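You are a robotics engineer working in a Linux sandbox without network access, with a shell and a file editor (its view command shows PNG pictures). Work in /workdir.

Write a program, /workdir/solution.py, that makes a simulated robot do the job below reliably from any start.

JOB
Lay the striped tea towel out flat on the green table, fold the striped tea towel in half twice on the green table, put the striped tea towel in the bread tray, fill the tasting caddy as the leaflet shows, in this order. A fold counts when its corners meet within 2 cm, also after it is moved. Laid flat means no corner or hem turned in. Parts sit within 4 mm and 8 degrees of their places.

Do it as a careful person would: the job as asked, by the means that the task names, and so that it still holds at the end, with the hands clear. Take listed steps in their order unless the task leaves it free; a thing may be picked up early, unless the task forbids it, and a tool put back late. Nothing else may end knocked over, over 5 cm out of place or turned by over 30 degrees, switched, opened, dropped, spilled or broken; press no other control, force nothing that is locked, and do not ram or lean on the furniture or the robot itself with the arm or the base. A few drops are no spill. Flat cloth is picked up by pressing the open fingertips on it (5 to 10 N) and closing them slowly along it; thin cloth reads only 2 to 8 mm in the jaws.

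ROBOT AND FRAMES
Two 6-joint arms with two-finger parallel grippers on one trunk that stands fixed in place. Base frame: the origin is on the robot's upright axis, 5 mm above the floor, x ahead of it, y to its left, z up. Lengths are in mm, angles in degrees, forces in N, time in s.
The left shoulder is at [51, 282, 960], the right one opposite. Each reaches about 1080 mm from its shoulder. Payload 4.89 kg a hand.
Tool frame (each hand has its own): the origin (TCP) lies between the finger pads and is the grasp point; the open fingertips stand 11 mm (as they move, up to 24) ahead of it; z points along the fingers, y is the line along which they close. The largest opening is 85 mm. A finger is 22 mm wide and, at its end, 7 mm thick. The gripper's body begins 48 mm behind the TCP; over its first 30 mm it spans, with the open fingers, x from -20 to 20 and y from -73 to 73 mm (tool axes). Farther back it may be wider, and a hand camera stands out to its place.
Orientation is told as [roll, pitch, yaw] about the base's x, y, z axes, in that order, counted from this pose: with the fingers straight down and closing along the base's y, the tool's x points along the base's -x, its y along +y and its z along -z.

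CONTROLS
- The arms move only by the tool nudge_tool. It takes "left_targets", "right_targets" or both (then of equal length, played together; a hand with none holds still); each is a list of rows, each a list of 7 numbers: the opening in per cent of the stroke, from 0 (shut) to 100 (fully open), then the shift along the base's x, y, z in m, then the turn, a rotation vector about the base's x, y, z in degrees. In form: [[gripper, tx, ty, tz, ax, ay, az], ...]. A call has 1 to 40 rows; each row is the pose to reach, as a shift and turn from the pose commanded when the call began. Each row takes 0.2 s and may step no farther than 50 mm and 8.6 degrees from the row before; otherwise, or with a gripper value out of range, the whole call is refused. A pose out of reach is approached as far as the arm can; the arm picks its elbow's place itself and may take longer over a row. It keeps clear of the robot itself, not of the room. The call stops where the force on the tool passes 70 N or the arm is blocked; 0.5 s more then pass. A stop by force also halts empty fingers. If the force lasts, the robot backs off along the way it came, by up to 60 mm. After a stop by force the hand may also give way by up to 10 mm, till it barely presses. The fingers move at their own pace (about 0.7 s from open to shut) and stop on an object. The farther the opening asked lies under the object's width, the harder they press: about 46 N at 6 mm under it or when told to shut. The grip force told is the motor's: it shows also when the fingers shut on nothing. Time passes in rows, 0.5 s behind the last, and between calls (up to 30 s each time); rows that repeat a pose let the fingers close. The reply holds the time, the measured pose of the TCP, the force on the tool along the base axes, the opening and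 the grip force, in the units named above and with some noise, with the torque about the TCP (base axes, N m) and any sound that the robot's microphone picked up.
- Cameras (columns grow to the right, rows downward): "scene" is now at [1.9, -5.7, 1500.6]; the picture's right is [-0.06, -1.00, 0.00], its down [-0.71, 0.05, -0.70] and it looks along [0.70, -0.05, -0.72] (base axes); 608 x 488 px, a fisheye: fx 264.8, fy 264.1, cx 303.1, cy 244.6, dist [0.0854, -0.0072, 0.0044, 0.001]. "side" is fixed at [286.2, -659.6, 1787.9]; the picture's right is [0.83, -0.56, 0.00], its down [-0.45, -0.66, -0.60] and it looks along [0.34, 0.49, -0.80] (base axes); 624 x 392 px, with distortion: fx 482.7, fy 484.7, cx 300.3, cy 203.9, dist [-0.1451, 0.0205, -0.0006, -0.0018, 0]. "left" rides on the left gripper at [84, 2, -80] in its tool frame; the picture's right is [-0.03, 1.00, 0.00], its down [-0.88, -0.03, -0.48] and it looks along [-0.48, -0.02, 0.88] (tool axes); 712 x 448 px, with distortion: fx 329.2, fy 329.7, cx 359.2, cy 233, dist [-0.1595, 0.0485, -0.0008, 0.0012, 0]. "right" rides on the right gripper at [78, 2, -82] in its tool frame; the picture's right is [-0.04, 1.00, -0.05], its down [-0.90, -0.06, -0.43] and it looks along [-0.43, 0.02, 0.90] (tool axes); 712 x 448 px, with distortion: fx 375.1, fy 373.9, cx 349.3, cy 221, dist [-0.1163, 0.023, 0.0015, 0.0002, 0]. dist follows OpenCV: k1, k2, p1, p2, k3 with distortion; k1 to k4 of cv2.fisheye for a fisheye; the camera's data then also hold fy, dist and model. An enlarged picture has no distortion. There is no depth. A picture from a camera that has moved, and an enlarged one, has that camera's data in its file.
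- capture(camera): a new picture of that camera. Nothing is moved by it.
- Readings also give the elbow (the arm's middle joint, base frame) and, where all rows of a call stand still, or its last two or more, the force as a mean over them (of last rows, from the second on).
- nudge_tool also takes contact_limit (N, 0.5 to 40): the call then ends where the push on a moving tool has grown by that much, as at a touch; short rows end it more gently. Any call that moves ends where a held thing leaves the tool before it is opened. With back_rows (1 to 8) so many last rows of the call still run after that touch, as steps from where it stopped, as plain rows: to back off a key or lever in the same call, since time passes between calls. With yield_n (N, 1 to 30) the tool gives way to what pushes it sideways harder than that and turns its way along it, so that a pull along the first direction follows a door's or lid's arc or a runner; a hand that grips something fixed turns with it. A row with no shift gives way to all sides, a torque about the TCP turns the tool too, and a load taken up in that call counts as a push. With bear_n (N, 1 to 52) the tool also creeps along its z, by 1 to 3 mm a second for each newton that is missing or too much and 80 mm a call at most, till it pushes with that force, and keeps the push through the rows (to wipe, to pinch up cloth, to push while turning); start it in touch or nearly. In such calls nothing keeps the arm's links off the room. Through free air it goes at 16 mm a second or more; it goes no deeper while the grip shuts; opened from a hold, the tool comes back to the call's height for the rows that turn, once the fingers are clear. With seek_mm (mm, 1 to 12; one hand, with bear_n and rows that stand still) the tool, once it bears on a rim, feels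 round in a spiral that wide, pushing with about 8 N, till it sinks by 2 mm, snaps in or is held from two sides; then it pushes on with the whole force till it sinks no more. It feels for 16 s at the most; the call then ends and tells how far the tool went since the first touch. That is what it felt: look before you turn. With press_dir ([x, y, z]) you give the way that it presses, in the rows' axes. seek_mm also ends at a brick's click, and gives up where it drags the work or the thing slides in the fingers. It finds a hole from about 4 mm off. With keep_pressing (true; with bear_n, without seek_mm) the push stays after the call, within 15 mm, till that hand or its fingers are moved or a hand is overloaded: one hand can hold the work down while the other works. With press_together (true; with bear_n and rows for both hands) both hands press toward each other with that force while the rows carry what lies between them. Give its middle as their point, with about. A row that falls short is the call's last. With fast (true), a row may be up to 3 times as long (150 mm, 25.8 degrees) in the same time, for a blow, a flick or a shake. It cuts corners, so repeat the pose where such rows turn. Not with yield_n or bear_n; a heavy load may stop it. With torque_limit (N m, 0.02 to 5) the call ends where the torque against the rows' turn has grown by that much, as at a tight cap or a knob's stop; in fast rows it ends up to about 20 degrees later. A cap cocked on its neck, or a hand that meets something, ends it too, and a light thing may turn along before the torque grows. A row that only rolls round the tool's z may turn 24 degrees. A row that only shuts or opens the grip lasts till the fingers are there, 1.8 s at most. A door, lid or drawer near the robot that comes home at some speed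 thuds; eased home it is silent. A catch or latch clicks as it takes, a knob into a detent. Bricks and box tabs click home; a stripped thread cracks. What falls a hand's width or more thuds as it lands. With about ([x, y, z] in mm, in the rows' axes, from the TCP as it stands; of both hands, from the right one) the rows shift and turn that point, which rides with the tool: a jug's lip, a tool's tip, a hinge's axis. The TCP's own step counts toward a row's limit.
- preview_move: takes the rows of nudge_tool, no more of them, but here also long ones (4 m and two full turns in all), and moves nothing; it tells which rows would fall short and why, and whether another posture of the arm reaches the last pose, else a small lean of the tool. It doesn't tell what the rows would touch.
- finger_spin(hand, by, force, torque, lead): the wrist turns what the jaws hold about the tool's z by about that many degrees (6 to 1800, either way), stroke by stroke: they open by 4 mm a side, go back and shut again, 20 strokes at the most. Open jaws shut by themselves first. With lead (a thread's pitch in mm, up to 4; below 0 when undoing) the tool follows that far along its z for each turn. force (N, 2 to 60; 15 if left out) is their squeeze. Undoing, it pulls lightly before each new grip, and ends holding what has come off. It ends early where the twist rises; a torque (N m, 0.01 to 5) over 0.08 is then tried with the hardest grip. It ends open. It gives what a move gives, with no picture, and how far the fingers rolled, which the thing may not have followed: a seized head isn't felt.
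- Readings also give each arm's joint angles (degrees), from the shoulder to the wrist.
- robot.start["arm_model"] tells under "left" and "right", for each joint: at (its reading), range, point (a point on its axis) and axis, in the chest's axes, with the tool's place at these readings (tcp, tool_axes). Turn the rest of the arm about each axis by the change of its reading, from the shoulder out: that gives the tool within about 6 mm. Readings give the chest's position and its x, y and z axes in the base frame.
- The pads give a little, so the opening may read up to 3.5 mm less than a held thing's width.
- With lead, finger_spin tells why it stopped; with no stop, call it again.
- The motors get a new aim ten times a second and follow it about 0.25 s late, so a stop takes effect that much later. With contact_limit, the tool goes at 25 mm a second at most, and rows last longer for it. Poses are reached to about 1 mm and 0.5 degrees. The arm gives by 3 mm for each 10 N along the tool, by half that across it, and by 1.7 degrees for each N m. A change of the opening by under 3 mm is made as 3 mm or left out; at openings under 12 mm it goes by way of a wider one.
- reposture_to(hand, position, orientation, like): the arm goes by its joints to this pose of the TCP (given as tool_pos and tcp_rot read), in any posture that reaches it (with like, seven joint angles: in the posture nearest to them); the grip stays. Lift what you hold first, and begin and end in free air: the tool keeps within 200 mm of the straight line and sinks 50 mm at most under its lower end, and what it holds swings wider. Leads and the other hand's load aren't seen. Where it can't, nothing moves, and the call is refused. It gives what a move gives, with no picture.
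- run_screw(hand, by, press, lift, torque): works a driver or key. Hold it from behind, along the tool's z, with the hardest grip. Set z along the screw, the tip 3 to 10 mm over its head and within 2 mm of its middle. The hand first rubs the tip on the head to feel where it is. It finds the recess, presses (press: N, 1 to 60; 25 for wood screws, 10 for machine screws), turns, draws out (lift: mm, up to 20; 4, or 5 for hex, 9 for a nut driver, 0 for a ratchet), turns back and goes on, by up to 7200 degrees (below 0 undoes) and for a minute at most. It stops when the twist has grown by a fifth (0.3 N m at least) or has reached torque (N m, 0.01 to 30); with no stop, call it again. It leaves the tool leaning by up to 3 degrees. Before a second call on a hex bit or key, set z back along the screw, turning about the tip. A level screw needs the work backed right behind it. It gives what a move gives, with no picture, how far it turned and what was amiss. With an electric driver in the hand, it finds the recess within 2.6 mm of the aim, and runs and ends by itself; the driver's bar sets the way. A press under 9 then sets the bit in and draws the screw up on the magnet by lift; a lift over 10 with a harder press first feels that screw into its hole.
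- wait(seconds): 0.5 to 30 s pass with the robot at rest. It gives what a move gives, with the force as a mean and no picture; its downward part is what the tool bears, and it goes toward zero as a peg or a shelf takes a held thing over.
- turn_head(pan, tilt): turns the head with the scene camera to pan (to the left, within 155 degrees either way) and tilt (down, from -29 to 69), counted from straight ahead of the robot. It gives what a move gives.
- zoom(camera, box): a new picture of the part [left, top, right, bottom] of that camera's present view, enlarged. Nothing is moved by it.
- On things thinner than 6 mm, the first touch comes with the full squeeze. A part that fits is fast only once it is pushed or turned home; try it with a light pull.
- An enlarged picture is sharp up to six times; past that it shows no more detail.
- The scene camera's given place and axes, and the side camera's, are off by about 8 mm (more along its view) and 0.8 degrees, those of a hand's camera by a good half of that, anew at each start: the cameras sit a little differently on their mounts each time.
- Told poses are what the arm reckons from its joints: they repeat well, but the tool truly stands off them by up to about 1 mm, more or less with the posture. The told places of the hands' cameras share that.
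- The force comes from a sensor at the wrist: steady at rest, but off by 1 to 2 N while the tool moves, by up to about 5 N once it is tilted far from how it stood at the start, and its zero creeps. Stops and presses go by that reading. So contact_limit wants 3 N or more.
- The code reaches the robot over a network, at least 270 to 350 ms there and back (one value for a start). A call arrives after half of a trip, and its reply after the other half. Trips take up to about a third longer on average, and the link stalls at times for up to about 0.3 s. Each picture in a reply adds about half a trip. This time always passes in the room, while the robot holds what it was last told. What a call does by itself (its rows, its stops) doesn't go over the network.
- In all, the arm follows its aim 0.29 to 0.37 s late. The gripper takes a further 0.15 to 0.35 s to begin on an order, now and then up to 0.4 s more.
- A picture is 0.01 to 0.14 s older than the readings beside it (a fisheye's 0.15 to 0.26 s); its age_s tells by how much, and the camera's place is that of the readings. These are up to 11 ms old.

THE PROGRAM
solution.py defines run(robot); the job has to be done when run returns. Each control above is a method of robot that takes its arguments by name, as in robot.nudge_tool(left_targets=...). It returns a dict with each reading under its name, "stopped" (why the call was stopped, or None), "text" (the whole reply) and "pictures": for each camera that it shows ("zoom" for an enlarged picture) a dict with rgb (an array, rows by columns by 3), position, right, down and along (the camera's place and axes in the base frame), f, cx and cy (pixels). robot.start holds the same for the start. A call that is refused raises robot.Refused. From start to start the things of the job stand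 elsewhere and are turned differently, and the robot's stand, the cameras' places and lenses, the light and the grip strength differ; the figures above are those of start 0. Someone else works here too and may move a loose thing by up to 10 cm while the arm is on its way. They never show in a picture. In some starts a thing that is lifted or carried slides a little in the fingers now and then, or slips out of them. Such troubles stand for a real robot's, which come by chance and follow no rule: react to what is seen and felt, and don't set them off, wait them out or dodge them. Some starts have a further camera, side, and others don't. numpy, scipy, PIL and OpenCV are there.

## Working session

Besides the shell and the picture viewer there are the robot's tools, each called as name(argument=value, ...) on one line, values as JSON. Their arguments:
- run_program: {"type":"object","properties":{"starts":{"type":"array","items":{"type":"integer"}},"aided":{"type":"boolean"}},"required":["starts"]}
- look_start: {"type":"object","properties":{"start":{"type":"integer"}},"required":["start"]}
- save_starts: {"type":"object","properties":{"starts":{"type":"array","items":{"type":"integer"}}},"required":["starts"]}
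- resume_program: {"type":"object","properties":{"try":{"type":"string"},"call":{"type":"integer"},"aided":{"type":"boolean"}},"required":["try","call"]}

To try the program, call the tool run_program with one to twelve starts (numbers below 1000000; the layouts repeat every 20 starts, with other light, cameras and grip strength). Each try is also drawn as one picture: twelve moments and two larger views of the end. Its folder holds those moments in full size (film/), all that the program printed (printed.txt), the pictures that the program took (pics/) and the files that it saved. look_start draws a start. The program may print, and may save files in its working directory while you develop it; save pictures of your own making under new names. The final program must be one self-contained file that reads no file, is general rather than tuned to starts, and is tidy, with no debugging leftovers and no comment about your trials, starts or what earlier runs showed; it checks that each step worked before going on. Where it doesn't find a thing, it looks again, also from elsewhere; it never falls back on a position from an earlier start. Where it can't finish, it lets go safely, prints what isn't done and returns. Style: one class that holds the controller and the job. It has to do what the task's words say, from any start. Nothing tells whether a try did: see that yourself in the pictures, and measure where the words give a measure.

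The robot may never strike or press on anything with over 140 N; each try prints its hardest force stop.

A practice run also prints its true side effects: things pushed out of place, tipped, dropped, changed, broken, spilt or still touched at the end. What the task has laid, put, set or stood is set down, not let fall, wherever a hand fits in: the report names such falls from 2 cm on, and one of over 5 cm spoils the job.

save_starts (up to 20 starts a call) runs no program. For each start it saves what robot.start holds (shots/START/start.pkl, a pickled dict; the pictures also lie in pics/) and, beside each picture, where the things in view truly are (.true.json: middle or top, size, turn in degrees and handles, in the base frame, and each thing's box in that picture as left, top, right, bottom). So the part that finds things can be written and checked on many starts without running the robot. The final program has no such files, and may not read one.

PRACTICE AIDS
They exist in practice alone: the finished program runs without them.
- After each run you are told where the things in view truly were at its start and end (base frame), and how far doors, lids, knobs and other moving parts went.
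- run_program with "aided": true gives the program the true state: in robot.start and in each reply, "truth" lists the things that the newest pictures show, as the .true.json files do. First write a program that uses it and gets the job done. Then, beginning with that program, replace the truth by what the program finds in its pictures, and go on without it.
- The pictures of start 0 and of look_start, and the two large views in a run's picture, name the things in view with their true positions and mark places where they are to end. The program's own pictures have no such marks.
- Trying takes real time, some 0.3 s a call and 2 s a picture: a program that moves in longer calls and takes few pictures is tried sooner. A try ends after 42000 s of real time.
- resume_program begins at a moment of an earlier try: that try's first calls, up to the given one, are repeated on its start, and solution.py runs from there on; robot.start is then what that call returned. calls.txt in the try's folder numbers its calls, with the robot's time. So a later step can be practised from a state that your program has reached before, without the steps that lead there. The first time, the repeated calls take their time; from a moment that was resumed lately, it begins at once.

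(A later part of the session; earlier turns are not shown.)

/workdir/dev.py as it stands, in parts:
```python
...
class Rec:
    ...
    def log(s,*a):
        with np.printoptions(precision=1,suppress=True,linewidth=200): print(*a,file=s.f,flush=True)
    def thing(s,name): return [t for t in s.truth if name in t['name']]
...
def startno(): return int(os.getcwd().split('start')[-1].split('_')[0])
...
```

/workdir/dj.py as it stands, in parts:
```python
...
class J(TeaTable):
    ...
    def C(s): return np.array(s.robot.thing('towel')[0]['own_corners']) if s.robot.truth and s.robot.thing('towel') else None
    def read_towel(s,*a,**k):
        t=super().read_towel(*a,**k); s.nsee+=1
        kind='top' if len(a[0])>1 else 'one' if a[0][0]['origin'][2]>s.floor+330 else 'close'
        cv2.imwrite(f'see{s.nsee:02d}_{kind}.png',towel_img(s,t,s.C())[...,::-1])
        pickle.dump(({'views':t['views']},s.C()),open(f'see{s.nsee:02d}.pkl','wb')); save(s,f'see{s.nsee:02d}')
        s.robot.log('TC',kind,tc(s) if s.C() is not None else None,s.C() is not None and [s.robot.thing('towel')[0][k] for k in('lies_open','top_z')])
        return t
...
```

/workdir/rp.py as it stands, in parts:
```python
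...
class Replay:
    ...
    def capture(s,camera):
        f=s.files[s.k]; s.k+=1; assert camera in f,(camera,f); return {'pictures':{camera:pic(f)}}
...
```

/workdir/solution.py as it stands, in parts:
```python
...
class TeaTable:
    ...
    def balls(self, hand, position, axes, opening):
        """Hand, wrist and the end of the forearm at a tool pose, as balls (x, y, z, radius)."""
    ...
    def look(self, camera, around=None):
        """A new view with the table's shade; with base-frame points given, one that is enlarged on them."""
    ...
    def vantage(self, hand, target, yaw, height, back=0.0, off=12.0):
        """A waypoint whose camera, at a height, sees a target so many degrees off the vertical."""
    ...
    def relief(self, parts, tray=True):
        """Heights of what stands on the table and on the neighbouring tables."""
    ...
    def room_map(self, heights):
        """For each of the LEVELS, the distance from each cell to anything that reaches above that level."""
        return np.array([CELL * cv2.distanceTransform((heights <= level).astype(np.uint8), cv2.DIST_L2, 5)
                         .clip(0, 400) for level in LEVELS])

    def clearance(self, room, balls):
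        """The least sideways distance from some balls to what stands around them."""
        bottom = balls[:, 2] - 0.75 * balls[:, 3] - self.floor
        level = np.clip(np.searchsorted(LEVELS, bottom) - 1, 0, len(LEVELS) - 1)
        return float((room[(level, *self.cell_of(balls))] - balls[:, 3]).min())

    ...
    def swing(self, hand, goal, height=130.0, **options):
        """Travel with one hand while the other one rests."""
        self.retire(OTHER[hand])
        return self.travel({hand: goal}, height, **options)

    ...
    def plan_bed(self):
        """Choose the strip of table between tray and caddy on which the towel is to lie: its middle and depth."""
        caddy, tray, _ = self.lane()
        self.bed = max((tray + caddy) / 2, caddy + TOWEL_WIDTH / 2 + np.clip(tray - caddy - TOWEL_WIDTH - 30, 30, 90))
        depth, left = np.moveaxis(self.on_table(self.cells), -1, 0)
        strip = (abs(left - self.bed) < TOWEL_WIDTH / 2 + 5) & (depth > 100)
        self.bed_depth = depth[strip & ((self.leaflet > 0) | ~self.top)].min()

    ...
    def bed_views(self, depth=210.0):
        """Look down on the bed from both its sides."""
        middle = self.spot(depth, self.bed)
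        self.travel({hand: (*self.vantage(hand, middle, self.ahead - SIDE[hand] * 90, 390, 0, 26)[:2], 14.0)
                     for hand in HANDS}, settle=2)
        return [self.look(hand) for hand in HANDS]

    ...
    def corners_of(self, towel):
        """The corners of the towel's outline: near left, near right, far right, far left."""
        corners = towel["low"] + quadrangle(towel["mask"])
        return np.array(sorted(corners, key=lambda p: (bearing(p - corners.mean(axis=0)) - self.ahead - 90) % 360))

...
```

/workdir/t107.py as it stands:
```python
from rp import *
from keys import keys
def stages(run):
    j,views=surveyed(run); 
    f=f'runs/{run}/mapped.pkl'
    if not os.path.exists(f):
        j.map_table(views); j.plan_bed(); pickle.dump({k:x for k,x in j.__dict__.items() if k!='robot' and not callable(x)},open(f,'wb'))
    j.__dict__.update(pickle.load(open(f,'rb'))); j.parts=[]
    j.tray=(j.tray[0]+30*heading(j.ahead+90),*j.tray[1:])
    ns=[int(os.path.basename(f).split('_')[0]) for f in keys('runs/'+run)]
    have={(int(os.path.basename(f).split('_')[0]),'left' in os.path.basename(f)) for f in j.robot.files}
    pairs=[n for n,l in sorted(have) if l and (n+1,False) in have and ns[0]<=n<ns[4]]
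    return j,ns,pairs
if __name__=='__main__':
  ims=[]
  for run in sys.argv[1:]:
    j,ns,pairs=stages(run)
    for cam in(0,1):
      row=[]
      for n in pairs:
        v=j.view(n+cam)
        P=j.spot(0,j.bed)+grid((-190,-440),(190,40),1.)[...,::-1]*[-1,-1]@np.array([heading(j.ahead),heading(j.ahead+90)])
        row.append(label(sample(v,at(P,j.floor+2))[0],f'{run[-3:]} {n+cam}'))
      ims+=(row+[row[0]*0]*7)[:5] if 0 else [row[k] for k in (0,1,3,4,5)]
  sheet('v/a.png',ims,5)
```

View /workdir/v/a.png

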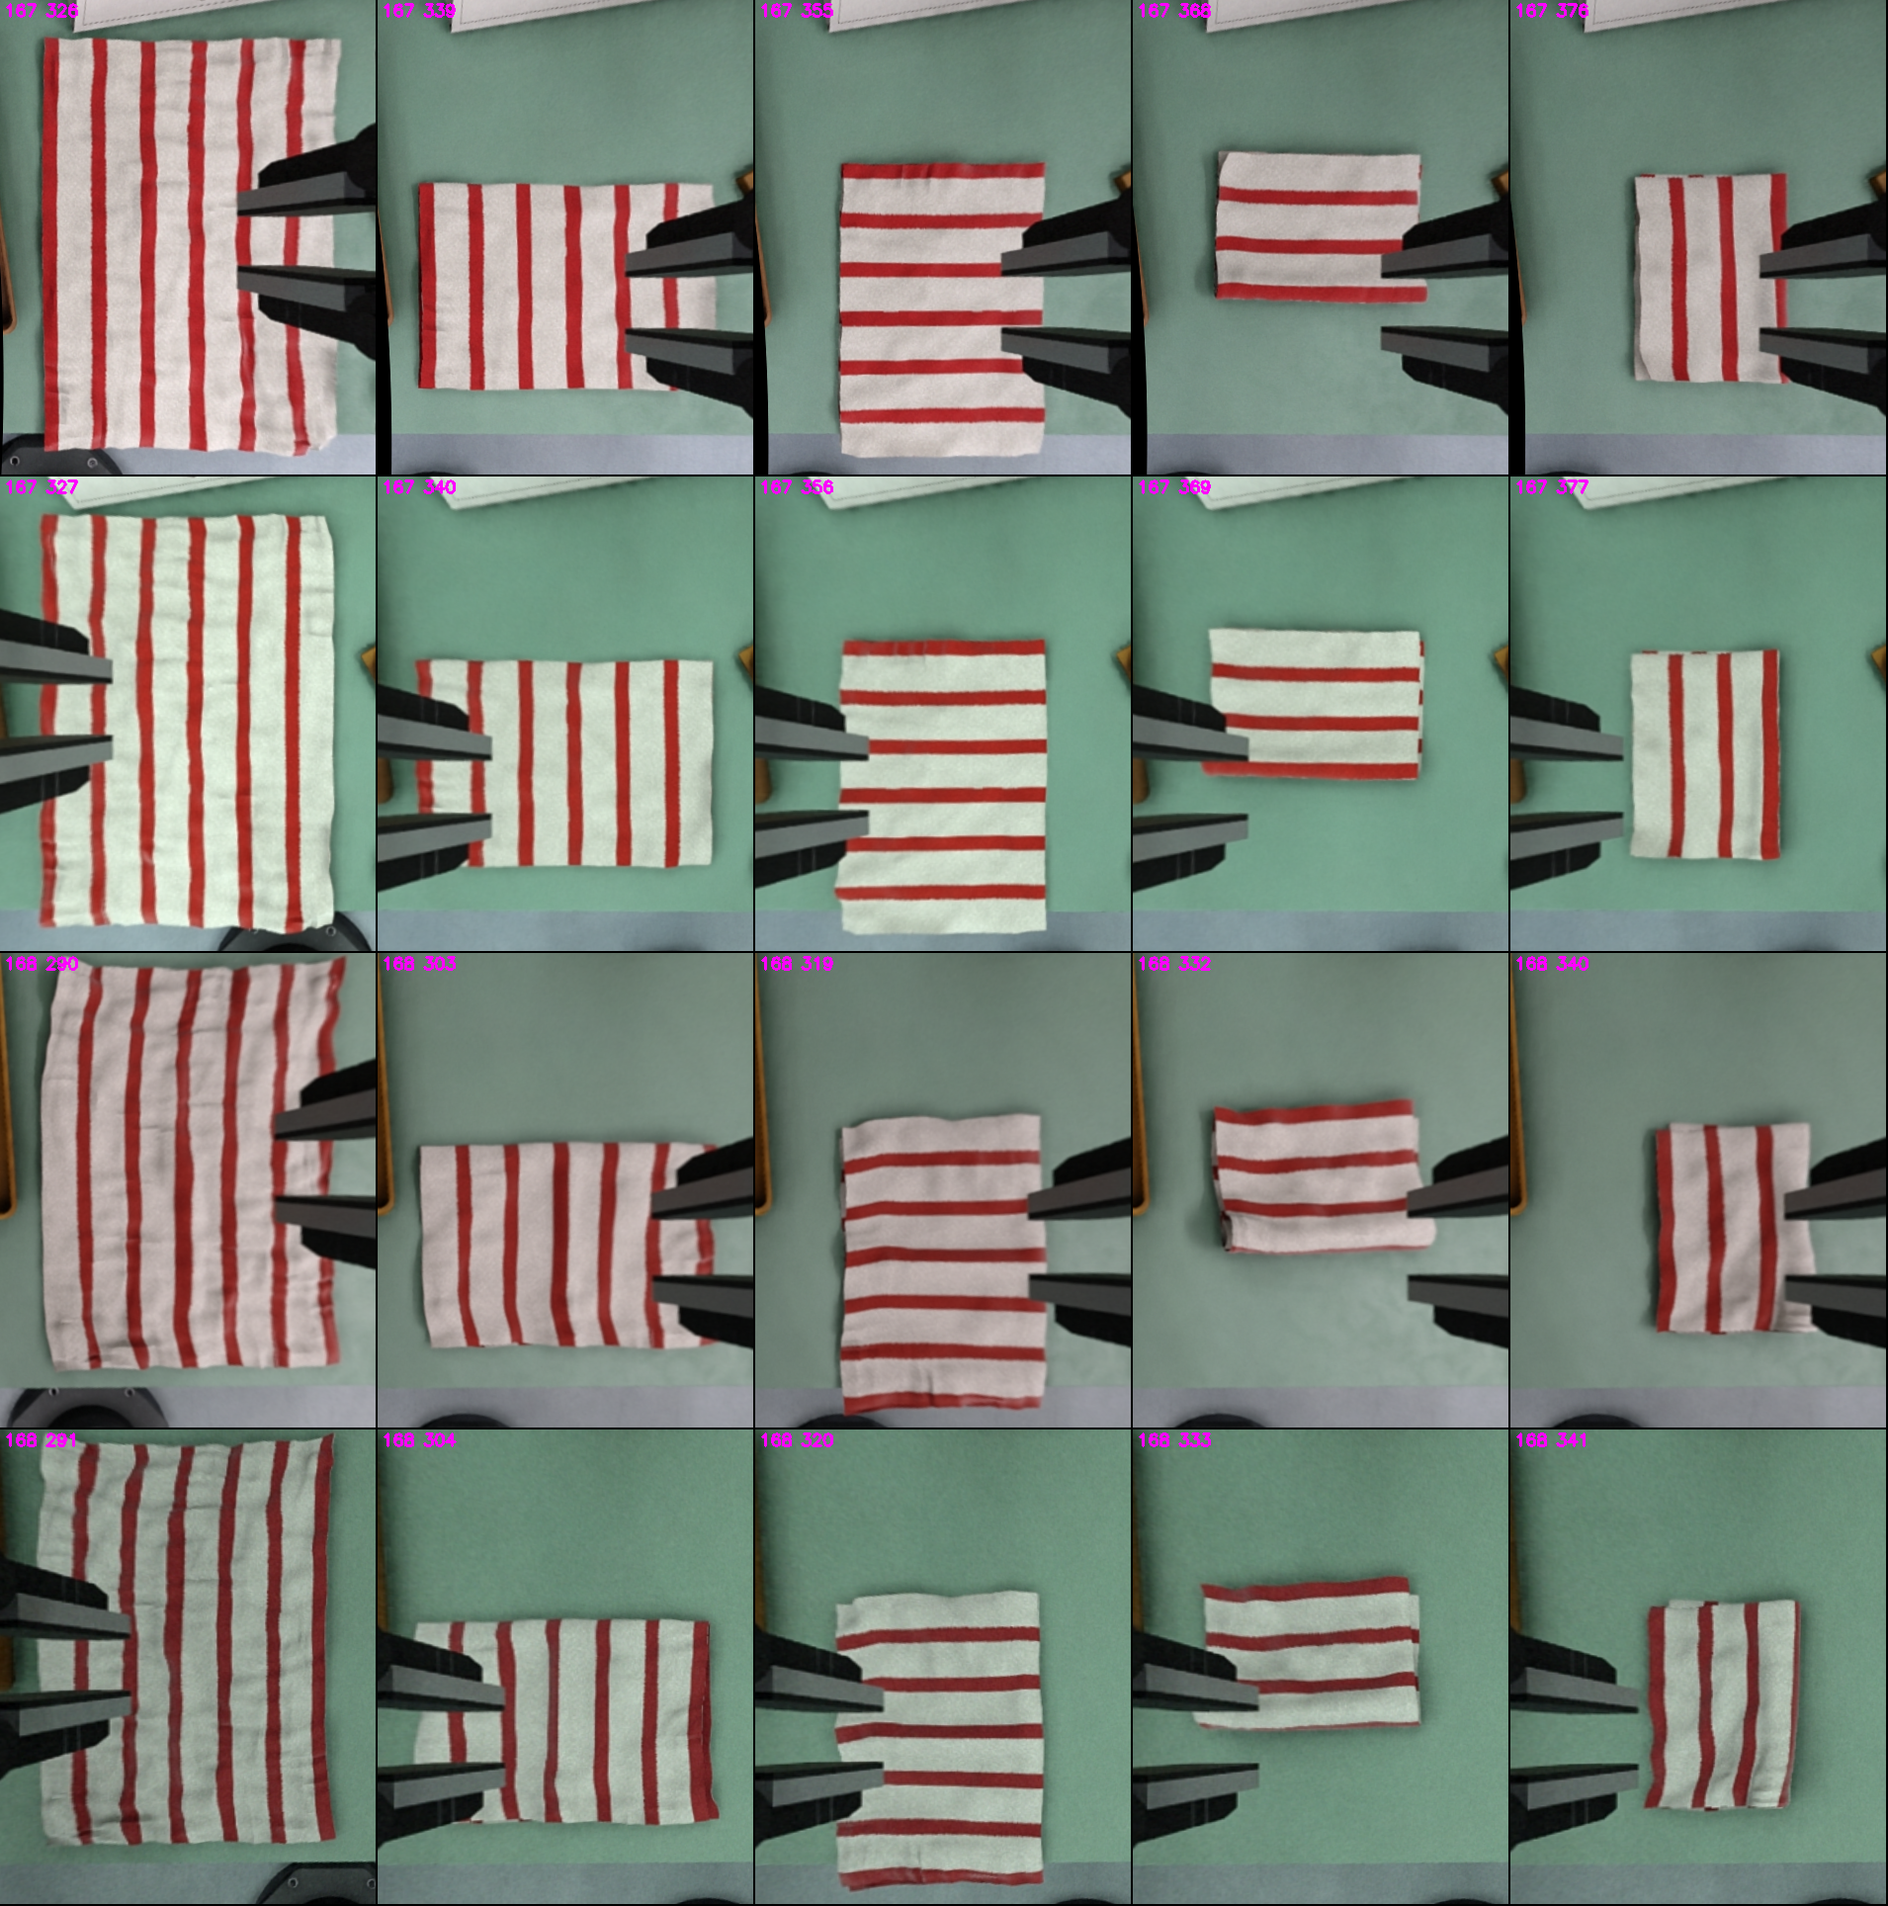

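```bash
cd /workdir && cat > t108.py <<'E'
from t107 import *
for run in sorted(r for r in os.listdir('runs') if r[:3] in('087','090') and '157' not in r)[int(sys.argv[1])::2]:
    j,ns,pairs=stages(run)
    caps=[int(l.split()[0]) for l in open(f'runs/{run}/calls.txt') if l.split()[-1] in('capture','zoom')]
    nos=[int(os.path.basename(f).split('_')[0]) for f in j.robot.files]
    assert len(caps)==len(nos),(len(caps),len(nos))
    call=dict(zip(nos,caps))
    print(run,[(n,call[n+1]) for n in pairs],'f2',ns[3],flush=True)
E
(python3 t108.py 0 > a.out 2>&1 &); python3 t108.py 1 > b.out 2>&1; sleep 8; sort a.out b.out
cat > cv.py <<'E'
import sys; sys.path.insert(0,"/workdir")
from dj import *
def load(robot,prefix=None):
    no=startno(); r=Rec(robot); j=J(r); keep={k:getattr(j,k) for k in('state','aim','opening')}
    f=sorted(glob.glob(f'/workdir/runs/*_start{no}/mapped.pkl'))[-1]
    j.__dict__.update(pickle.load(open(f,'rb'))); j.__dict__.update(keep); j.film=()
    return r,j
def close_views(j,r,towel,tag):
    corner=j.corners_of(towel)[0]; out=[]
    plan=[('left',-45,135,0,56),('left',-45,95,-14,68),('left',-10,135,0,56),('left',45,135,0,56),('left',0,200,15,3),
          ('right',100,135,0,56),('right',135,135,0,56),('right',160,135,0,56),('right',135,175,0,38)]
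    for hand,yaw,height,back,off in plan:
        goal=j.vantage(hand,corner,j.ahead+yaw,height,back,off)
        B=j.balls(hand,*goal); free=j.clearance(j.room_map(j.relief([])),B)
        r.log('VIEW',hand,yaw,off,'low',(B[:,2]-B[:,3]).min()-j.floor,'free',free)
        if free<5: out.append(None); continue
        j.swing(hand,goal,70,settle=2); out.append(j.look(hand))
    pickle.dump(dict(views=out,plan=plan,corners=j.corners_of(towel),C=j.C(),floor=j.floor,ahead=j.ahead,edge=j.edge,towel=towel),open(f'close_{tag}.pkl','wb'))
def run(robot):
    r,j=load(robot); j.parts=[]
    r.capture(camera='scene'); t=[t for t in r.thing('bread tray') if 'top' in t]
    if t: j.tray=(np.array(t[0]['top'][:2]),*j.tray[1:]); j.plan_bed()
    close_views(j,r,j.read_towel(j.bed_views(130.)),'a')
E
cp cv.py solution.py
```

```text
087_start146 [(310, 265), (323, 277), (330, 284), (339, 292), (352, 305), (360, 312), (368, 320)] f2 352
087_start150 [(271, 230), (285, 242), (292, 249), (301, 257), (314, 270), (322, 277), (330, 285)] f2 314
087_start151 [(221, 184), (234, 196), (242, 203), (251, 211), (264, 224), (272, 231), (281, 239)] f2 264
087_start152 [(288, 245), (301, 257), (308, 264), (317, 272), (331, 285), (338, 292), (347, 300)] f2 331
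087_start153 [(219, 182), (232, 194), (240, 201), (249, 209), (262, 222), (270, 229), (279, 237)] f2 262
087_start154 [(249, 210), (262, 222), (270, 229), (278, 237), (292, 250), (300, 257), (308, 265)] f2 292
087_start155 [(289, 246), (302, 258), (309, 265), (318, 273), (331, 286), (339, 293), (347, 301)] f2 331
087_start156 [(356, 308), (369, 320), (377, 327), (385, 335), (399, 348), (406, 355), (414, 363)] f2 399
087_start158 [(282, 240), (295, 252), (303, 259), (311, 267), (325, 280), (332, 287), (341, 295)] f2 325
087_start159 [(339, 293), (352, 305), (359, 312), (368, 320), (381, 333), (389, 340), (397, 348)] f2 381
087_start160 [(413, 361), (425, 373), (433, 380), (441, 388), (454, 401), (462, 408), (470, 416)] f2 454
090_start161 [(245, 204), (258, 216), (266, 223), (274, 231), (288, 244), (296, 251), (304, 259)] f2 288
090_start162 [(416, 364), (429, 376), (436, 383), (444, 391), (458, 404), (465, 411), (473, 419)] f2 458
090_start163 [(238, 197), (251, 209), (259, 216), (267, 224), (281, 237), (289, 244), (297, 252)] f2 281
090_start164 [(258, 216), (272, 229), (280, 236), (288, 244), (346, 299), (349, 302), (352, 305), (356, 308), (359, 311), (437, 386), (440, 389), (443, 392), (446, 395)] f2 346
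090_start165 [(326, 281), (339, 293), (346, 300), (355, 308), (368, 321), (376, 328), (384, 336)] f2 368
090_start166 [(411, 359), (424, 371), (431, 378), (440, 386), (453, 399), (461, 406), (469, 414)] f2 453
090_start167 [(326, 280), (339, 292), (346, 299), (355, 307), (368, 320), (376, 327), (384, 335)] f2 368
090_start168 [(290, 246), (303, 258), (310, 265), (319, 273), (332, 286), (340, 293), (348, 301)] f2 332
090_start169 [(237, 198), (251, 210), (258, 217), (267, 225), (281, 238), (288, 245), (297, 253)] f2 281
090_start170 [(286, 244), (299, 256), (307, 263), (315, 271), (329, 284), (336, 291), (345, 299)] f2 329
090_start171 [(240, 201), (253, 213), (261, 220), (270, 228), (283, 241), (291, 248), (300, 256)] f2 283
```

```bash
cd /workdir && ls -la | head -80 && wc -l src/*.py && cat cv.py && ls runs | tail -30
```

```text
total 48064
drwxr-xr-x  26 agent agent     4096 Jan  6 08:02 .
drwxr-xr-x  22 root  root      4096 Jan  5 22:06 ..
drwxr-xr-x   2 agent agent     4096 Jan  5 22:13 __pycache__
-rw-r--r--   1 agent agent     1332 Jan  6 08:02 a.out
-rw-r--r--   1 agent agent     1155 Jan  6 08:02 b.out
-rw-r--r--   1 agent agent      361 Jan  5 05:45 build.py
-rw-r--r--   1 agent agent     2461 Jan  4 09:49 cal5.pkl
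-rw-r--r--   1 agent agent   122297 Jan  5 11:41 cand_071.py
-rw-r--r--   1 agent agent   123312 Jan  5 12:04 cand_073.py
-rw-r--r--   1 agent agent   130600 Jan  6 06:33 core.py
-rw-r--r--   1 agent agent     1444 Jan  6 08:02 cv.py
-rw-r--r--   1 agent agent     6310 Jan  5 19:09 dev.py
-rw-r--r--   1 agent agent     3363 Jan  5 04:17 dj.py
-rw-r--r--   1 agent agent     1992 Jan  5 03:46 drop.py
-rw-r--r--   1 agent agent     2514 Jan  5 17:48 drop2.py
-rw-r--r--   1 agent agent     1449 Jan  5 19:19 drop3.py
drwxr-xr-x   2 agent agent     4096 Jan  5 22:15 ds
-rw-r--r--   1 agent agent      697 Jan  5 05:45 e.py
-rw-r--r--   1 agent agent     3291 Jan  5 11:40 e71.py
-rw-r--r--   1 agent agent     1408 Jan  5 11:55 e72.py
-rw-r--r--   1 agent agent     1592 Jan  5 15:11 e74.py
-rw-r--r--   1 agent agent     7734 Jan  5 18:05 e80.py
-rw-r--r--   1 agent agent     1770 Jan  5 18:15 e81.py
-rw-r--r--   1 agent agent     5498 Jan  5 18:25 e82.py
-rw-r--r--   1 agent agent     9055 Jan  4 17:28 exp.py
-rw-r--r--   1 agent agent      930 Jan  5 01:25 f0.py
-rw-r--r--   1 agent agent     1134 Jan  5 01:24 f1.py
-rw-r--r--   1 agent agent      908 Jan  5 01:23 f2.py
-rw-r--r--   1 agent agent     1812 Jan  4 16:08 fake.py
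-rw-r--r--   1 agent agent      617 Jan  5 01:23 fimg.py
-rw-r--r--   1 agent agent     1278 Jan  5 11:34 fin.py
-rw-r--r--   1 agent agent     2276 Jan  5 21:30 fin85.py
-rw-r--r--   1 agent agent     1402 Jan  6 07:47 fin90.py
-rw-r--r--   1 agent agent   120517 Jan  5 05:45 final_066.py
-rw-r--r--   1 agent agent   123774 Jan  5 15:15 final_074.py
-rw-r--r--   1 agent agent   127783 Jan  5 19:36 final_083.py
-rw-r--r--   1 agent agent   127897 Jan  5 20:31 final_084.py
-rw-r--r--   1 agent agent   129068 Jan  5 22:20 final_086.py
-rw-r--r--   1 agent agent   129203 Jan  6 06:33 final_088.py
-rw-r--r--   1 agent agent     1055 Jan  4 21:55 folds.py
-rw-r--r--   1 agent agent  2463944 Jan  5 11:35 foldset.pkl
-rw-r--r--   1 agent agent     1395 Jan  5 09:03 keys.py
-rw-r--r--   1 agent agent      512 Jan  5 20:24 keys2.py
-rw-r--r--   1 agent agent     1345 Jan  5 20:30 lay.py
-rw-r--r--   1 agent agent     7821 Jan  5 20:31 lay2.pkl
-rw-r--r--   1 agent agent     1300 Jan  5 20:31 lay2.py
-rw-r--r--   1 agent agent     3568 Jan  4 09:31 lib0.py
-rw-r--r--   1 agent agent     2066 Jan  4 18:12 lint.py
-rw-r--r--   1 agent agent     2070 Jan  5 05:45 lint2.py
-rwxr-xr-x   1 agent agent      664 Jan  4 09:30 m.py
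-rw-r--r--   1 agent agent     1116 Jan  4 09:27 mont.py
drwxr-xr-x   2 agent agent     4096 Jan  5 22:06 pics
-rw-r--r--   1 agent agent      463 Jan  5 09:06 pmap.py
-rw-r--r--   1 agent agent     2655 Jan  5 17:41 rp.py
drwxr-xr-x 267 agent agent    12288 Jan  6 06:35 runs
-rwxr-xr-x   1 agent agent      258 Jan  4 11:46 s.sh
-rw-r--r--   1 agent agent  8529481 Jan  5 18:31 s115.pkl
-rw-r--r--   1 agent agent      710 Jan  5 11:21 s99.py
-rw-r--r--   1 agent agent      840 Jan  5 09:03 sheet.py
drwxr-xr-x 134 agent agent     4096 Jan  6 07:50 shots
-rw-r--r--   1 agent agent     1444 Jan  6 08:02 solution.py
-rw-r--r--   1 agent agent   114607 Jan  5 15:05 spread.pkl
drwxr-xr-x   2 agent agent     4096 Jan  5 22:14 src
drwxr-xr-x   2 agent agent     4096 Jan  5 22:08 src_039
drwxr-xr-x   2 agent agent     4096 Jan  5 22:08 src_042
drwxr-xr-x   2 agent agent     4096 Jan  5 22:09 src_050
drwxr-xr-x   2 agent agent     4096 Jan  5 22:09 src_051
drwxr-xr-x   2 agent agent     4096 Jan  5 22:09 src_055
drwxr-xr-x   2 agent agent     4096 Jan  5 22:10 src_058
drwxr-xr-x   2 agent agent     4096 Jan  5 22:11 src_059
drwxr-xr-x   2 agent agent     4096 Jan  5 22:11 src_065
drwxr-xr-x   2 agent agent     4096 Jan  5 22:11 src_066
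drwxr-xr-x   2 agent agent     4096 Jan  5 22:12 src_073
drwxr-xr-x   2 agent agent     4096 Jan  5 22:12 src_074
drwxr-xr-x   2 agent agent     4096 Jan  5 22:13 src_083
drwxr-xr-x   2 agent agent     4096 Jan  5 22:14 src_084
drwxr-xr-x   2 agent agent     4096 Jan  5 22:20 src_086
drwxr-xr-x   2 agent agent     4096 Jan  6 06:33 src_088
   156 src/a_head.py
    57 src/b_calib.py
   323 src/c_things.py
   133 src/d_towel.py
   198 src/m_motion.py
   263 src/n_survey.py
   254 src/p_parts.py
   207 src/q_cloth.py
   420 src/r_towel.py
   314 src/s_fold.py
     4 src/z_run.py
  2329 total
import sys; sys.path.insert(0,"/workdir")
from dj import *
def load(robot,prefix=None):
    no=startno(); r=Rec(robot); j=J(r); keep={k:getattr(j,k) for k in('state','aim','opening')}
    f=sorted(glob.glob(f'/workdir/runs/*_start{no}/mapped.pkl'))[-1]
    j.__dict__.update(pickle.load(open(f,'rb'))); j.__dict__.update(keep); j.film=()
    return r,j
def close_views(j,r,towel,tag):
    corner=j.corners_of(towel)[0]; out=[]
    plan=[('left',-45,135,0,56),('left',-45,95,-14,68),('left',-10,135,0,56),('left',45,135,0,56),('left',0,200,15,3),
          ('right',100,135,0,56),('right',135,135,0,56),('right',160,135,0,56),('right',135,175,0,38)]
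    for hand,yaw,height,back,off in plan:
        goal=j.vantage(hand,corner,j.ahead+yaw,height,back,off)
        B=j.balls(hand,*goal); free=j.clearance(j.room_map(j.relief([])),B)
        r.log('VIEW',hand,yaw,off,'low',(B[:,2]-B[:,3]).min()-j.floor,'free',free)
        if free<5: out.append(None); continue
        j.swing(hand,goal,70,settle=2); out.append(j.look(hand))
    pickle.dump(dict(views=out,plan=plan,corners=j.corners_of(towel),C=j.C(),floor=j.floor,ahead=j.ahead,edge=j.edge,towel=towel),open(f'close_{tag}.pkl','wb'))
def run(robot):
    r,j=load(robot); j.parts=[]
    r.capture(camera='scene'); t=[t for t in r.thing('bread tray') if 'top' in t]
    if t: j.tray=(np.array(t[0]['top'][:2]),*j.tray[1:]); j.plan_bed()
    close_views(j,r,j.read_towel(j.bed_views(130.)),'a')
085_start143
085_start144
085_start145
085_start147
085_start148
085_start149
087_start146
087_start150
087_start151
087_start152
087_start153
087_start154
087_start155
087_start156
087_start157
087_start158
087_start159
087_start160
090_start161
090_start162
090_start163
090_start164
090_start165
090_start166
090_start167
090_start168
090_start169
090_start170
090_start171
090_start177
```

```bash
cd /workdir && cat src/s_fold.py && cat src/z_run.py
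```

```text
    # ------------------------------------------------------------ folding

    def halve(self, towel):
        """Lift the towel by its middle line, so that the halves hang together, and draw them onto the table."""
        corners = self.spread_corners(towel)
        crease = unit(corners[0] + corners[3] - corners[1] - corners[2])
        holds = self.plan_pinch([(hem_point(towel, corners.mean(axis=0), way) - 22 * way, bearing(-way))
                                 for way in (crease, -crease)], strict=3)
        if not holds:
            return
        self.hover(holds)
        if self.bare_cells([self.look("left")], cloth_points(towel, 8)[None, ::20], NAP)[0].mean() > 0.05:
            return
        lacking = holds
        for attempt in range(3):
            self.pinch(lacking, PINCH + 5 * attempt)
            self.debug("pinched", [self.gap(hand) for hand in HANDS])
            lacking = {hand: holds[hand] for hand in holds if not self.has_cloth(hand) or self.gap(hand) < 0.9}
            if not lacking:
                break
        left, right = holds["left"][:2], holds["right"][:2]
        middle, spin = (left + right) / 2, wrap(self.ahead + 90 - bearing(left - right))
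        hang, before, back = dist(corners[0], corners[3]) / 2, self.spot(-45, self.bed), -heading(self.ahead)
        up = [(middle + share * (before - middle), hang + 50, share * spin, 0 * back) for share in np.linspace(0, 1, 5)]
        down = [(self.spot(depth, self.bed), height, spin, lean * back)
                for depth, height, lean in ((40, 45, 16), (hang, 22, 40), (hang + 30, 4, 40))]
        if (len(self.holders()) == 2 and self.carry_line(holds, up[0], speed=80, settle=1) and self.debug("up") is None
                and self.carry_line(holds, *up[1:], (before, 70, spin, 0 * back), speed=110, settle=2)
                and self.carry_line(holds, *down, speed=90, settle=1)):
            self.let_go(HANDS, 22.0)
        self.put_down()

    def quarter_turn(self, towel, spin):
        """Turn the folded towel, which lies crossways, where it has the most room; tell how it lies then."""
        room = self.room_map(self.relief(self.parts))[0]
        goal = max((self.spot(160, self.bed + aside) for aside in sorted(range(-40, 41, 5), key=abs)),
                   key=lambda place: min(room[self.cell_of(place)], 200))
        for _ in range(3):
            corners = self.corners_of(towel)
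            depth, width = side_lengths(corners).mean(axis=1)
            if depth > width:
                break
            angle = bearing(corners[0] + corners[3] - corners[1] - corners[2]) - 90
            spots = np.outer([1, -1], [np.copysign(depth / 2 - 28, spin), 76])
            strokes = [placed(spots, corners.mean(axis=0), angle),
                       *(placed(spots, goal, turned) for turned in np.linspace(angle, self.ahead + spin, 6))]
            self.rub(dict(zip(HANDS, np.swapaxes(strokes, 0, 1))), self.ahead + spin - angle)
            towel = self.see_towel(130.0)
        return towel

    def take_end(self, towel, grips, overhang):
        """Slide the near end of the folded towel over the table's edge and grip all its layers.

        Each hand grips at a share of that end, counted from the left. Tell where the near and the far
        corners then lie on the table, the left ones first.
        """
        lengths = side_lengths(self.corners_of(towel))[0]
        for attempt in range(7):
            corners = self.on_table(self.corners_of(towel))
            fars = corners[[3, 2]]
            nears = np.array([far + length * unit(near - far) for near, far, length in zip(corners, fars, lengths)])
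            near, far = nears.mean(axis=0), fars.mean(axis=0)
            self.debug("ends", nears.ravel(), fars.ravel())
            if max(abs(near[0] + overhang), abs(bearing(far - near))) > 3 + attempt:
                self.slide_towel(self.spot(*(near + far) / 2), self.ahead + bearing(far - near),
                                 self.spot(lengths.mean() / 2 - overhang, self.bed), -bearing(far - near))
            elif self.take_overhang({hand: np.interp(share, [0, 1], nears[:, 1]) for hand, share in grips.items()}):
                self.debug("pinched", [self.gap(hand) for hand in grips])
                return nears, fars
            else:
                self.let_go(grips)
            towel = self.see_towel(130.0)
        raise Trouble("the folded towel could not be gripped")

    def hem_shift(self, view, left, right):
        """How far beyond its former corners a view shows the left part of the far hem."""
        along = unit(right - left)
        bare = self.bare_cells([view], left + grid((-15, 10), (30, 60)) @ [across(along), along], NAP)[0]
        return max(np.median(np.argmax(bare, axis=1)) - 15, 0)

    def turn_over(self, towel):
        """Take the near end of the once folded towel and lay it, in a slack arc, on the far end.

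        The hands go a little beyond that, since the outer layer has the longer way round the fold.
        """
        tracks, ends, ahead = {}, {}, heading(self.ahead)
        nears, fars = self.take_end(towel, {"left": 0.12, "right": 0.88}, OVERHANG)
        aside = (fars - nears)[:, 1] @ [0.7, 0.3] + 5
        for hand, near, far in zip(HANDS, nears[:, 0], fars[:, 0]):
            start = self.hold(hand)
            depth, left = self.on_table(start)
            ends[hand] = np.r_[self.spot(far + 4 - (depth - near), left + aside), 9, start[3], -EDGE_LEAN * ahead]
            tracks[hand] = [raised(start + share * (ends[hand] - start), rise * (far - near))
                            for share, rise in ((0.15, 0.17), (0.5, 0.35), (0.85, 0.17))]
        self.lead(tracks, speed=70, settle=1)
        slid = self.hem_shift(self.look("left"), *(self.spot(*far) for far in fars))
        self.debug("aloft", slid)
        self.lead({hand: [end + [*slid * ahead, 0, 0, 0, 0]] for hand, end in ends.items()}, speed=70, settle=1)
        self.debug("down", [self.gap(hand) for hand in HANDS])
        self.let_go(HANDS, 22.0)

    def misfit(self, towel, depth, width):
        """By how much the folded towel's outline is off the size that it has where its edges meet."""
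        excess = np.sort(cv2.minAreaRect(outline(towel["mask"]))[1]) - [depth, width]
        self.debug("folded", excess, depth, width)
        return abs(excess).max()

    def hem_falls_short(self, towel):
        """Whether the upper half's hem shows as a line on the halved towel, well behind the lower half's."""
        left, right = self.corners_of(towel)[:2]
        along = unit(right - left)
        strip = at(left + grid((5, 5), (48, dist(left, right) - 5)) @ [across(along), along], self.floor + NAP)
        images, seen = zip(*(sample(view, strip) for view in towel["views"]))
        edges = [abs(cv2.Sobel(shades(image)[..., 0], cv2.CV_32F, 1, 0) / 4).clip(0, 0.2) for image in images]
        edge = np.average(edges, axis=0, weights=[shrink(part, 3) + 1e-3 for part in seen])
        edge = np.pad(edge - ndimage.median_filter(edge, (1, 15)), ((0, 0), (20, 0)))
        rows = np.arange(len(edge))
        clarity = max(edge[rows, np.rint(np.linspace(*ends, len(rows))).astype(int) + 15].mean()
                      for ends in itertools.product(range(-14, 42), repeat=2) if max(ends) > 12)
        self.debug("top hem", 1000 * clarity)
        return clarity > 0.037

    def fold_twice(self, towel, tolerance):
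        """Halve the towel's length, then its width; tell how it lies then, or None if its edges do not meet."""
        length = (side_lengths(self.spread_corners(towel)).max(axis=1) * [1, TOWEL_SHAPE]).max()
        width = length / TOWEL_SHAPE
        for _ in range(3):
            self.halve(towel)
            towel = self.draw_clear(self.see_towel(130.0))
            if not self.is_spread(towel, 1.2):
                break
        askew = borders(towel, *self.corners_of(towel)[:2])[0] > tolerance - 3
        if askew or self.misfit(towel, length / 2, width) > tolerance or self.hem_falls_short(towel):
            return None
        self.turn_over(self.quarter_turn(towel, -90))
        towel = self.see_towel(130.0)
        return None if self.misfit(towel, width / 2, length / 2) > tolerance else towel

    # ------------------------------------------------------------ into the tray

    def follow_tray(self, view):
        """Find the tray again by its rim, whatever lies in it; tell whether it has moved."""
        signs = np.ones(self.top.shape, np.float32)
        for height in (TRAY_FLOOR, TRAY_HEIGHT):
            image, seen = sample(view, at(self.cells, self.floor + height))
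            tint = shades(image) - view["table"]
            signs = np.minimum(signs, seen * (is_wood(tint).astype(np.float32) - is_table(tint)))
        middle, angle, *sides = self.tray
        near, fits = np.linalg.norm(self.cells - middle, axis=-1) < 120, []
        for spin in range(-30, 31, 2):
            shape = np.all(2 * abs(placed(grid((-200, -200), (201, 201), CELL), 0.0, -angle - spin)) < sides, axis=-1)
            match = near * cv2.filter2D(signs, -1, 2.0 * shape - grow(shape, 5) - shrink(shape, 5))
            fits.append((match.max(), spin, self.cells[np.unravel_index(match.argmax(), match.shape)]))
        clarity, spin, place = max(fits)
        self.debug("rim", clarity, spin, place - middle)
        moved = clarity > 1200 and max(dist(place, middle), 2 * abs(spin)) > 10
        if moved:
            self.tray = (place, angle + spin, *sides)
        return moved

    def put_in_tray(self, towel):
        """Let the folded towel hang beyond the tray and draw it in over the far rim; tell whether it lies inside."""
        nears, fars = self.take_end(self.quarter_turn(towel, 90), {"left": PACKET_GRIP}, OVERHANG + 4)
        self.debug("taken")
        holds, length, way = {"left": self.hold("left")}, (fars - nears)[:, 0].mean(), heading(self.ahead)
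        hang, aside, spin = length - OVERHANG, (0.5 - PACKET_GRIP) * dist(*nears), 0.0
        for _ in range(3):
            start = self.hold("left")[:2]
            self.carry_line(holds, (start + 60 * way, 100, spin, EDGE_LEAN * way),
                            (start + 100 * way, hang + 60, spin, 25 * way), speed=80, settle=1)
            for _ in range(3):
                middle, angle, room, _ = self.tray
                spin = wrap(angle - self.ahead, 180)
                way = heading(self.ahead + spin)
                rim = middle + (room / 2 - 5) * way + aside * across(way)
                end = min(room - 50, (room + length) / 2 - 19)
                self.carry_line(holds, (rim + 45 * way, hang + 60, spin, 25 * way), speed=100, settle=2)
                self.travel({"right": self.vantage("right", middle, self.ahead + 90, 400, -15, 46)}, settle=1)
                if not self.follow_tray(self.look("right")):
                    break
            inward = [(rim - inside * way, height, spin, EDGE_LEAN * way)
                      for inside, height in ((0.25 * hang, 0.8 * hang), (0.7 * hang, 85), (end - 15, 55), (end, 22))]
            kept = (self.has_cloth("left")
                    and self.carry_line(holds, (rim + 45 * way, hang + 4, spin, 25 * way), speed=100, settle=1)
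                    and self.carry_line(holds, *inward, speed=70, settle=1))
            if not kept or not self.follow_tray(self.look("right")):
                break
        self.let_go(["left"], 18.0)
        return self.lies_in_tray(length)

    def cloth_by_tray(self):
        """Look down on the tray; tell the map's cells under the largest piece of cloth in or around it."""
        middle = self.tray[0]
        self.swing("left", self.vantage("left", middle, self.outward("left", middle), 400, 12, 12), settle=1)
        view = self.look("left")
        self.follow_tray(view)
        image, seen = sample(view, at(self.cells, self.floor + TRAY_FLOOR + NAP))
        tint = shades(image) - view["table"]
        near = self.top & ~grow(self.leaflet > 0, 8) & (np.linalg.norm(self.cells - middle, axis=-1) < 330)
        white = seen & near & ~is_wood(tint) & ~is_table(tint)
        return next(iter(blobs(shrink(grow(shrink(white, 2), 7), 5), 300)), np.zeros_like(white))

    def lies_in_tray(self, length):
        """Whether an oblong of cloth of this length shows inside the tray's rim."""
        cloth = self.cloth_by_tray()
        if not cloth.any():
            return False
        seen = CELL * max(cv2.minAreaRect(outline(cloth))[1])
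        inside = shrink(self.covers(*self.tray), 2)[cloth].mean()
        self.debug("tray", seen - length, inside)
        return abs(seen - length) < 30 and CELL ** 2 * cloth.sum() > 0.5 * length ** 2 and inside > 0.97

    def fetch_back(self):
        """Pinch up the towel if it lies in or around the tray, and lay it on the bed."""
        for attempt in range(3):
            depth = ndimage.distance_transform_edt(self.cloth_by_tray())
            places = self.cells[depth > 3][np.argsort(-depth[depth > 3])]
            plans = (self.plan_pinch([(place, self.ahead + 60 * attempt)], ["left"]) for place in places[::40][:15])
            holds = next(filter(None, plans), None)
            if not holds:
                return
            self.hover(holds)
            if self.pinch(holds, PINCH + 10):
                self.facing["left"] = holds["left"][3] - self.ahead
                self.lead({"left": [raised(holds["left"], 350)]}, speed=120)
                self.put_down()
                return
            self.let_go(holds)

    # ------------------------------------------------------------ the caddy

    def see_caddy(self):
        """Look down on the caddy, note where it and the parts stand, and tell the view."""
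        for yaw, height in ((0, 310), (40, 340), (-40, 360), (70, 380)):
            middle = self.caddy[:2]
            self.swing("right", self.vantage("right", middle, self.outward("right", middle) + yaw, height, 10), settle=2)
            view = self.look("right")
            fit, clarity = fit_caddy(view, self.floor, self.caddy)
            self.debug("caddy", fit - self.caddy, clarity)
            if clarity < CADDY_CLARITY or dist(fit[:2], middle) > 3:
                fit = next(iter(self.caddies([view], middle - 230, middle + 230)), None)
            if fit is not None:
                self.caddy = fit
                self.note_parts([view], middle - 260, middle + 260)
                for part in self.parts:
                    if part["foot"]:
                        self.centre(part, view)
                return view
        raise Trouble("the caddy was not found")

    def fill_caddy(self):
        """Stand the pots in the row away from the labels, then each jar by the label of its colour."""
        view = self.see_caddy()
        (*_, facing, _), kinds = read_labels(view, self.floor, self.caddy)
        searches = 0
        for _ in range(18):
            sockets = placed(SOCKETS * self.caddy[3], self.caddy[:2], facing + wrap(self.caddy[2] - facing, 180))
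            loose, empty = self.parts, []
            for kind, socket in zip(kinds, sockets):
                others = [p for p in loose if p["kind"] != kind or p["fallen"] or dist(p["place"], socket) > 3.5]
                if len(others) == len(loose):
                    empty.append((kind, socket))
                loose = others
            self.debug("fill", kinds, [min(dist(p["place"], s) for s in sockets) for p in self.parts])
            if not empty:
                return
            kind, socket = empty[0]
            part = min((p for p in loose if p["kind"] == kind), key=lambda p: dist(p["place"], socket), default=None)
            searches = searches + 1 if part is None else 0
            if searches > 3:
                raise Trouble(f"a {kind} part was not found")
            if self.stand_up() or part is None or not self.carry_part(part, socket, SOCKET_FLOOR * self.scale):
                self.see_things()
            self.see_caddy()
        raise Trouble("not all the parts sit in the caddy")

    # ------------------------------------------------------------ the job

    def stow_towel(self):
        """Lay the towel flat, fold it twice and put it in the tray, beginning again where a step fails."""
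        for attempt, tolerance in enumerate((12, 12, 13, 14, 15, 17)):
            if self.done == 2:
                self.fetch_back()
            self.done = 0
            towel = self.lay_flat(folded=attempt > 0)
            self.done = 1
            towel = self.fold_twice(towel, tolerance)
            if towel:
                self.done = 2
                if self.put_in_tray(towel):
                    self.done = 3
                    return
        raise Trouble("the towel does not come to lie as it should")

    def withdraw(self):
        """Set down what is held and take both hands clear."""
        self.put_down()
        for hand in HANDS:
            if self.holds_part(hand):
                self.lower_part(hand)
        self.travel({hand: self.rest(hand) for hand in HANDS})

    def work(self):
        """Do the whole job, or say what is left of it."""
        try:
            self.survey()
            self.make_room()
            self.stow_towel()
            self.fill_caddy()
        except Exception as trouble:
            print(f"Stopped, since {trouble}. Not done: {'; '.join(STEPS[self.done:])}.")
        finally:
            self.withdraw()


def run(robot):
    TeaTable(robot).work()
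```

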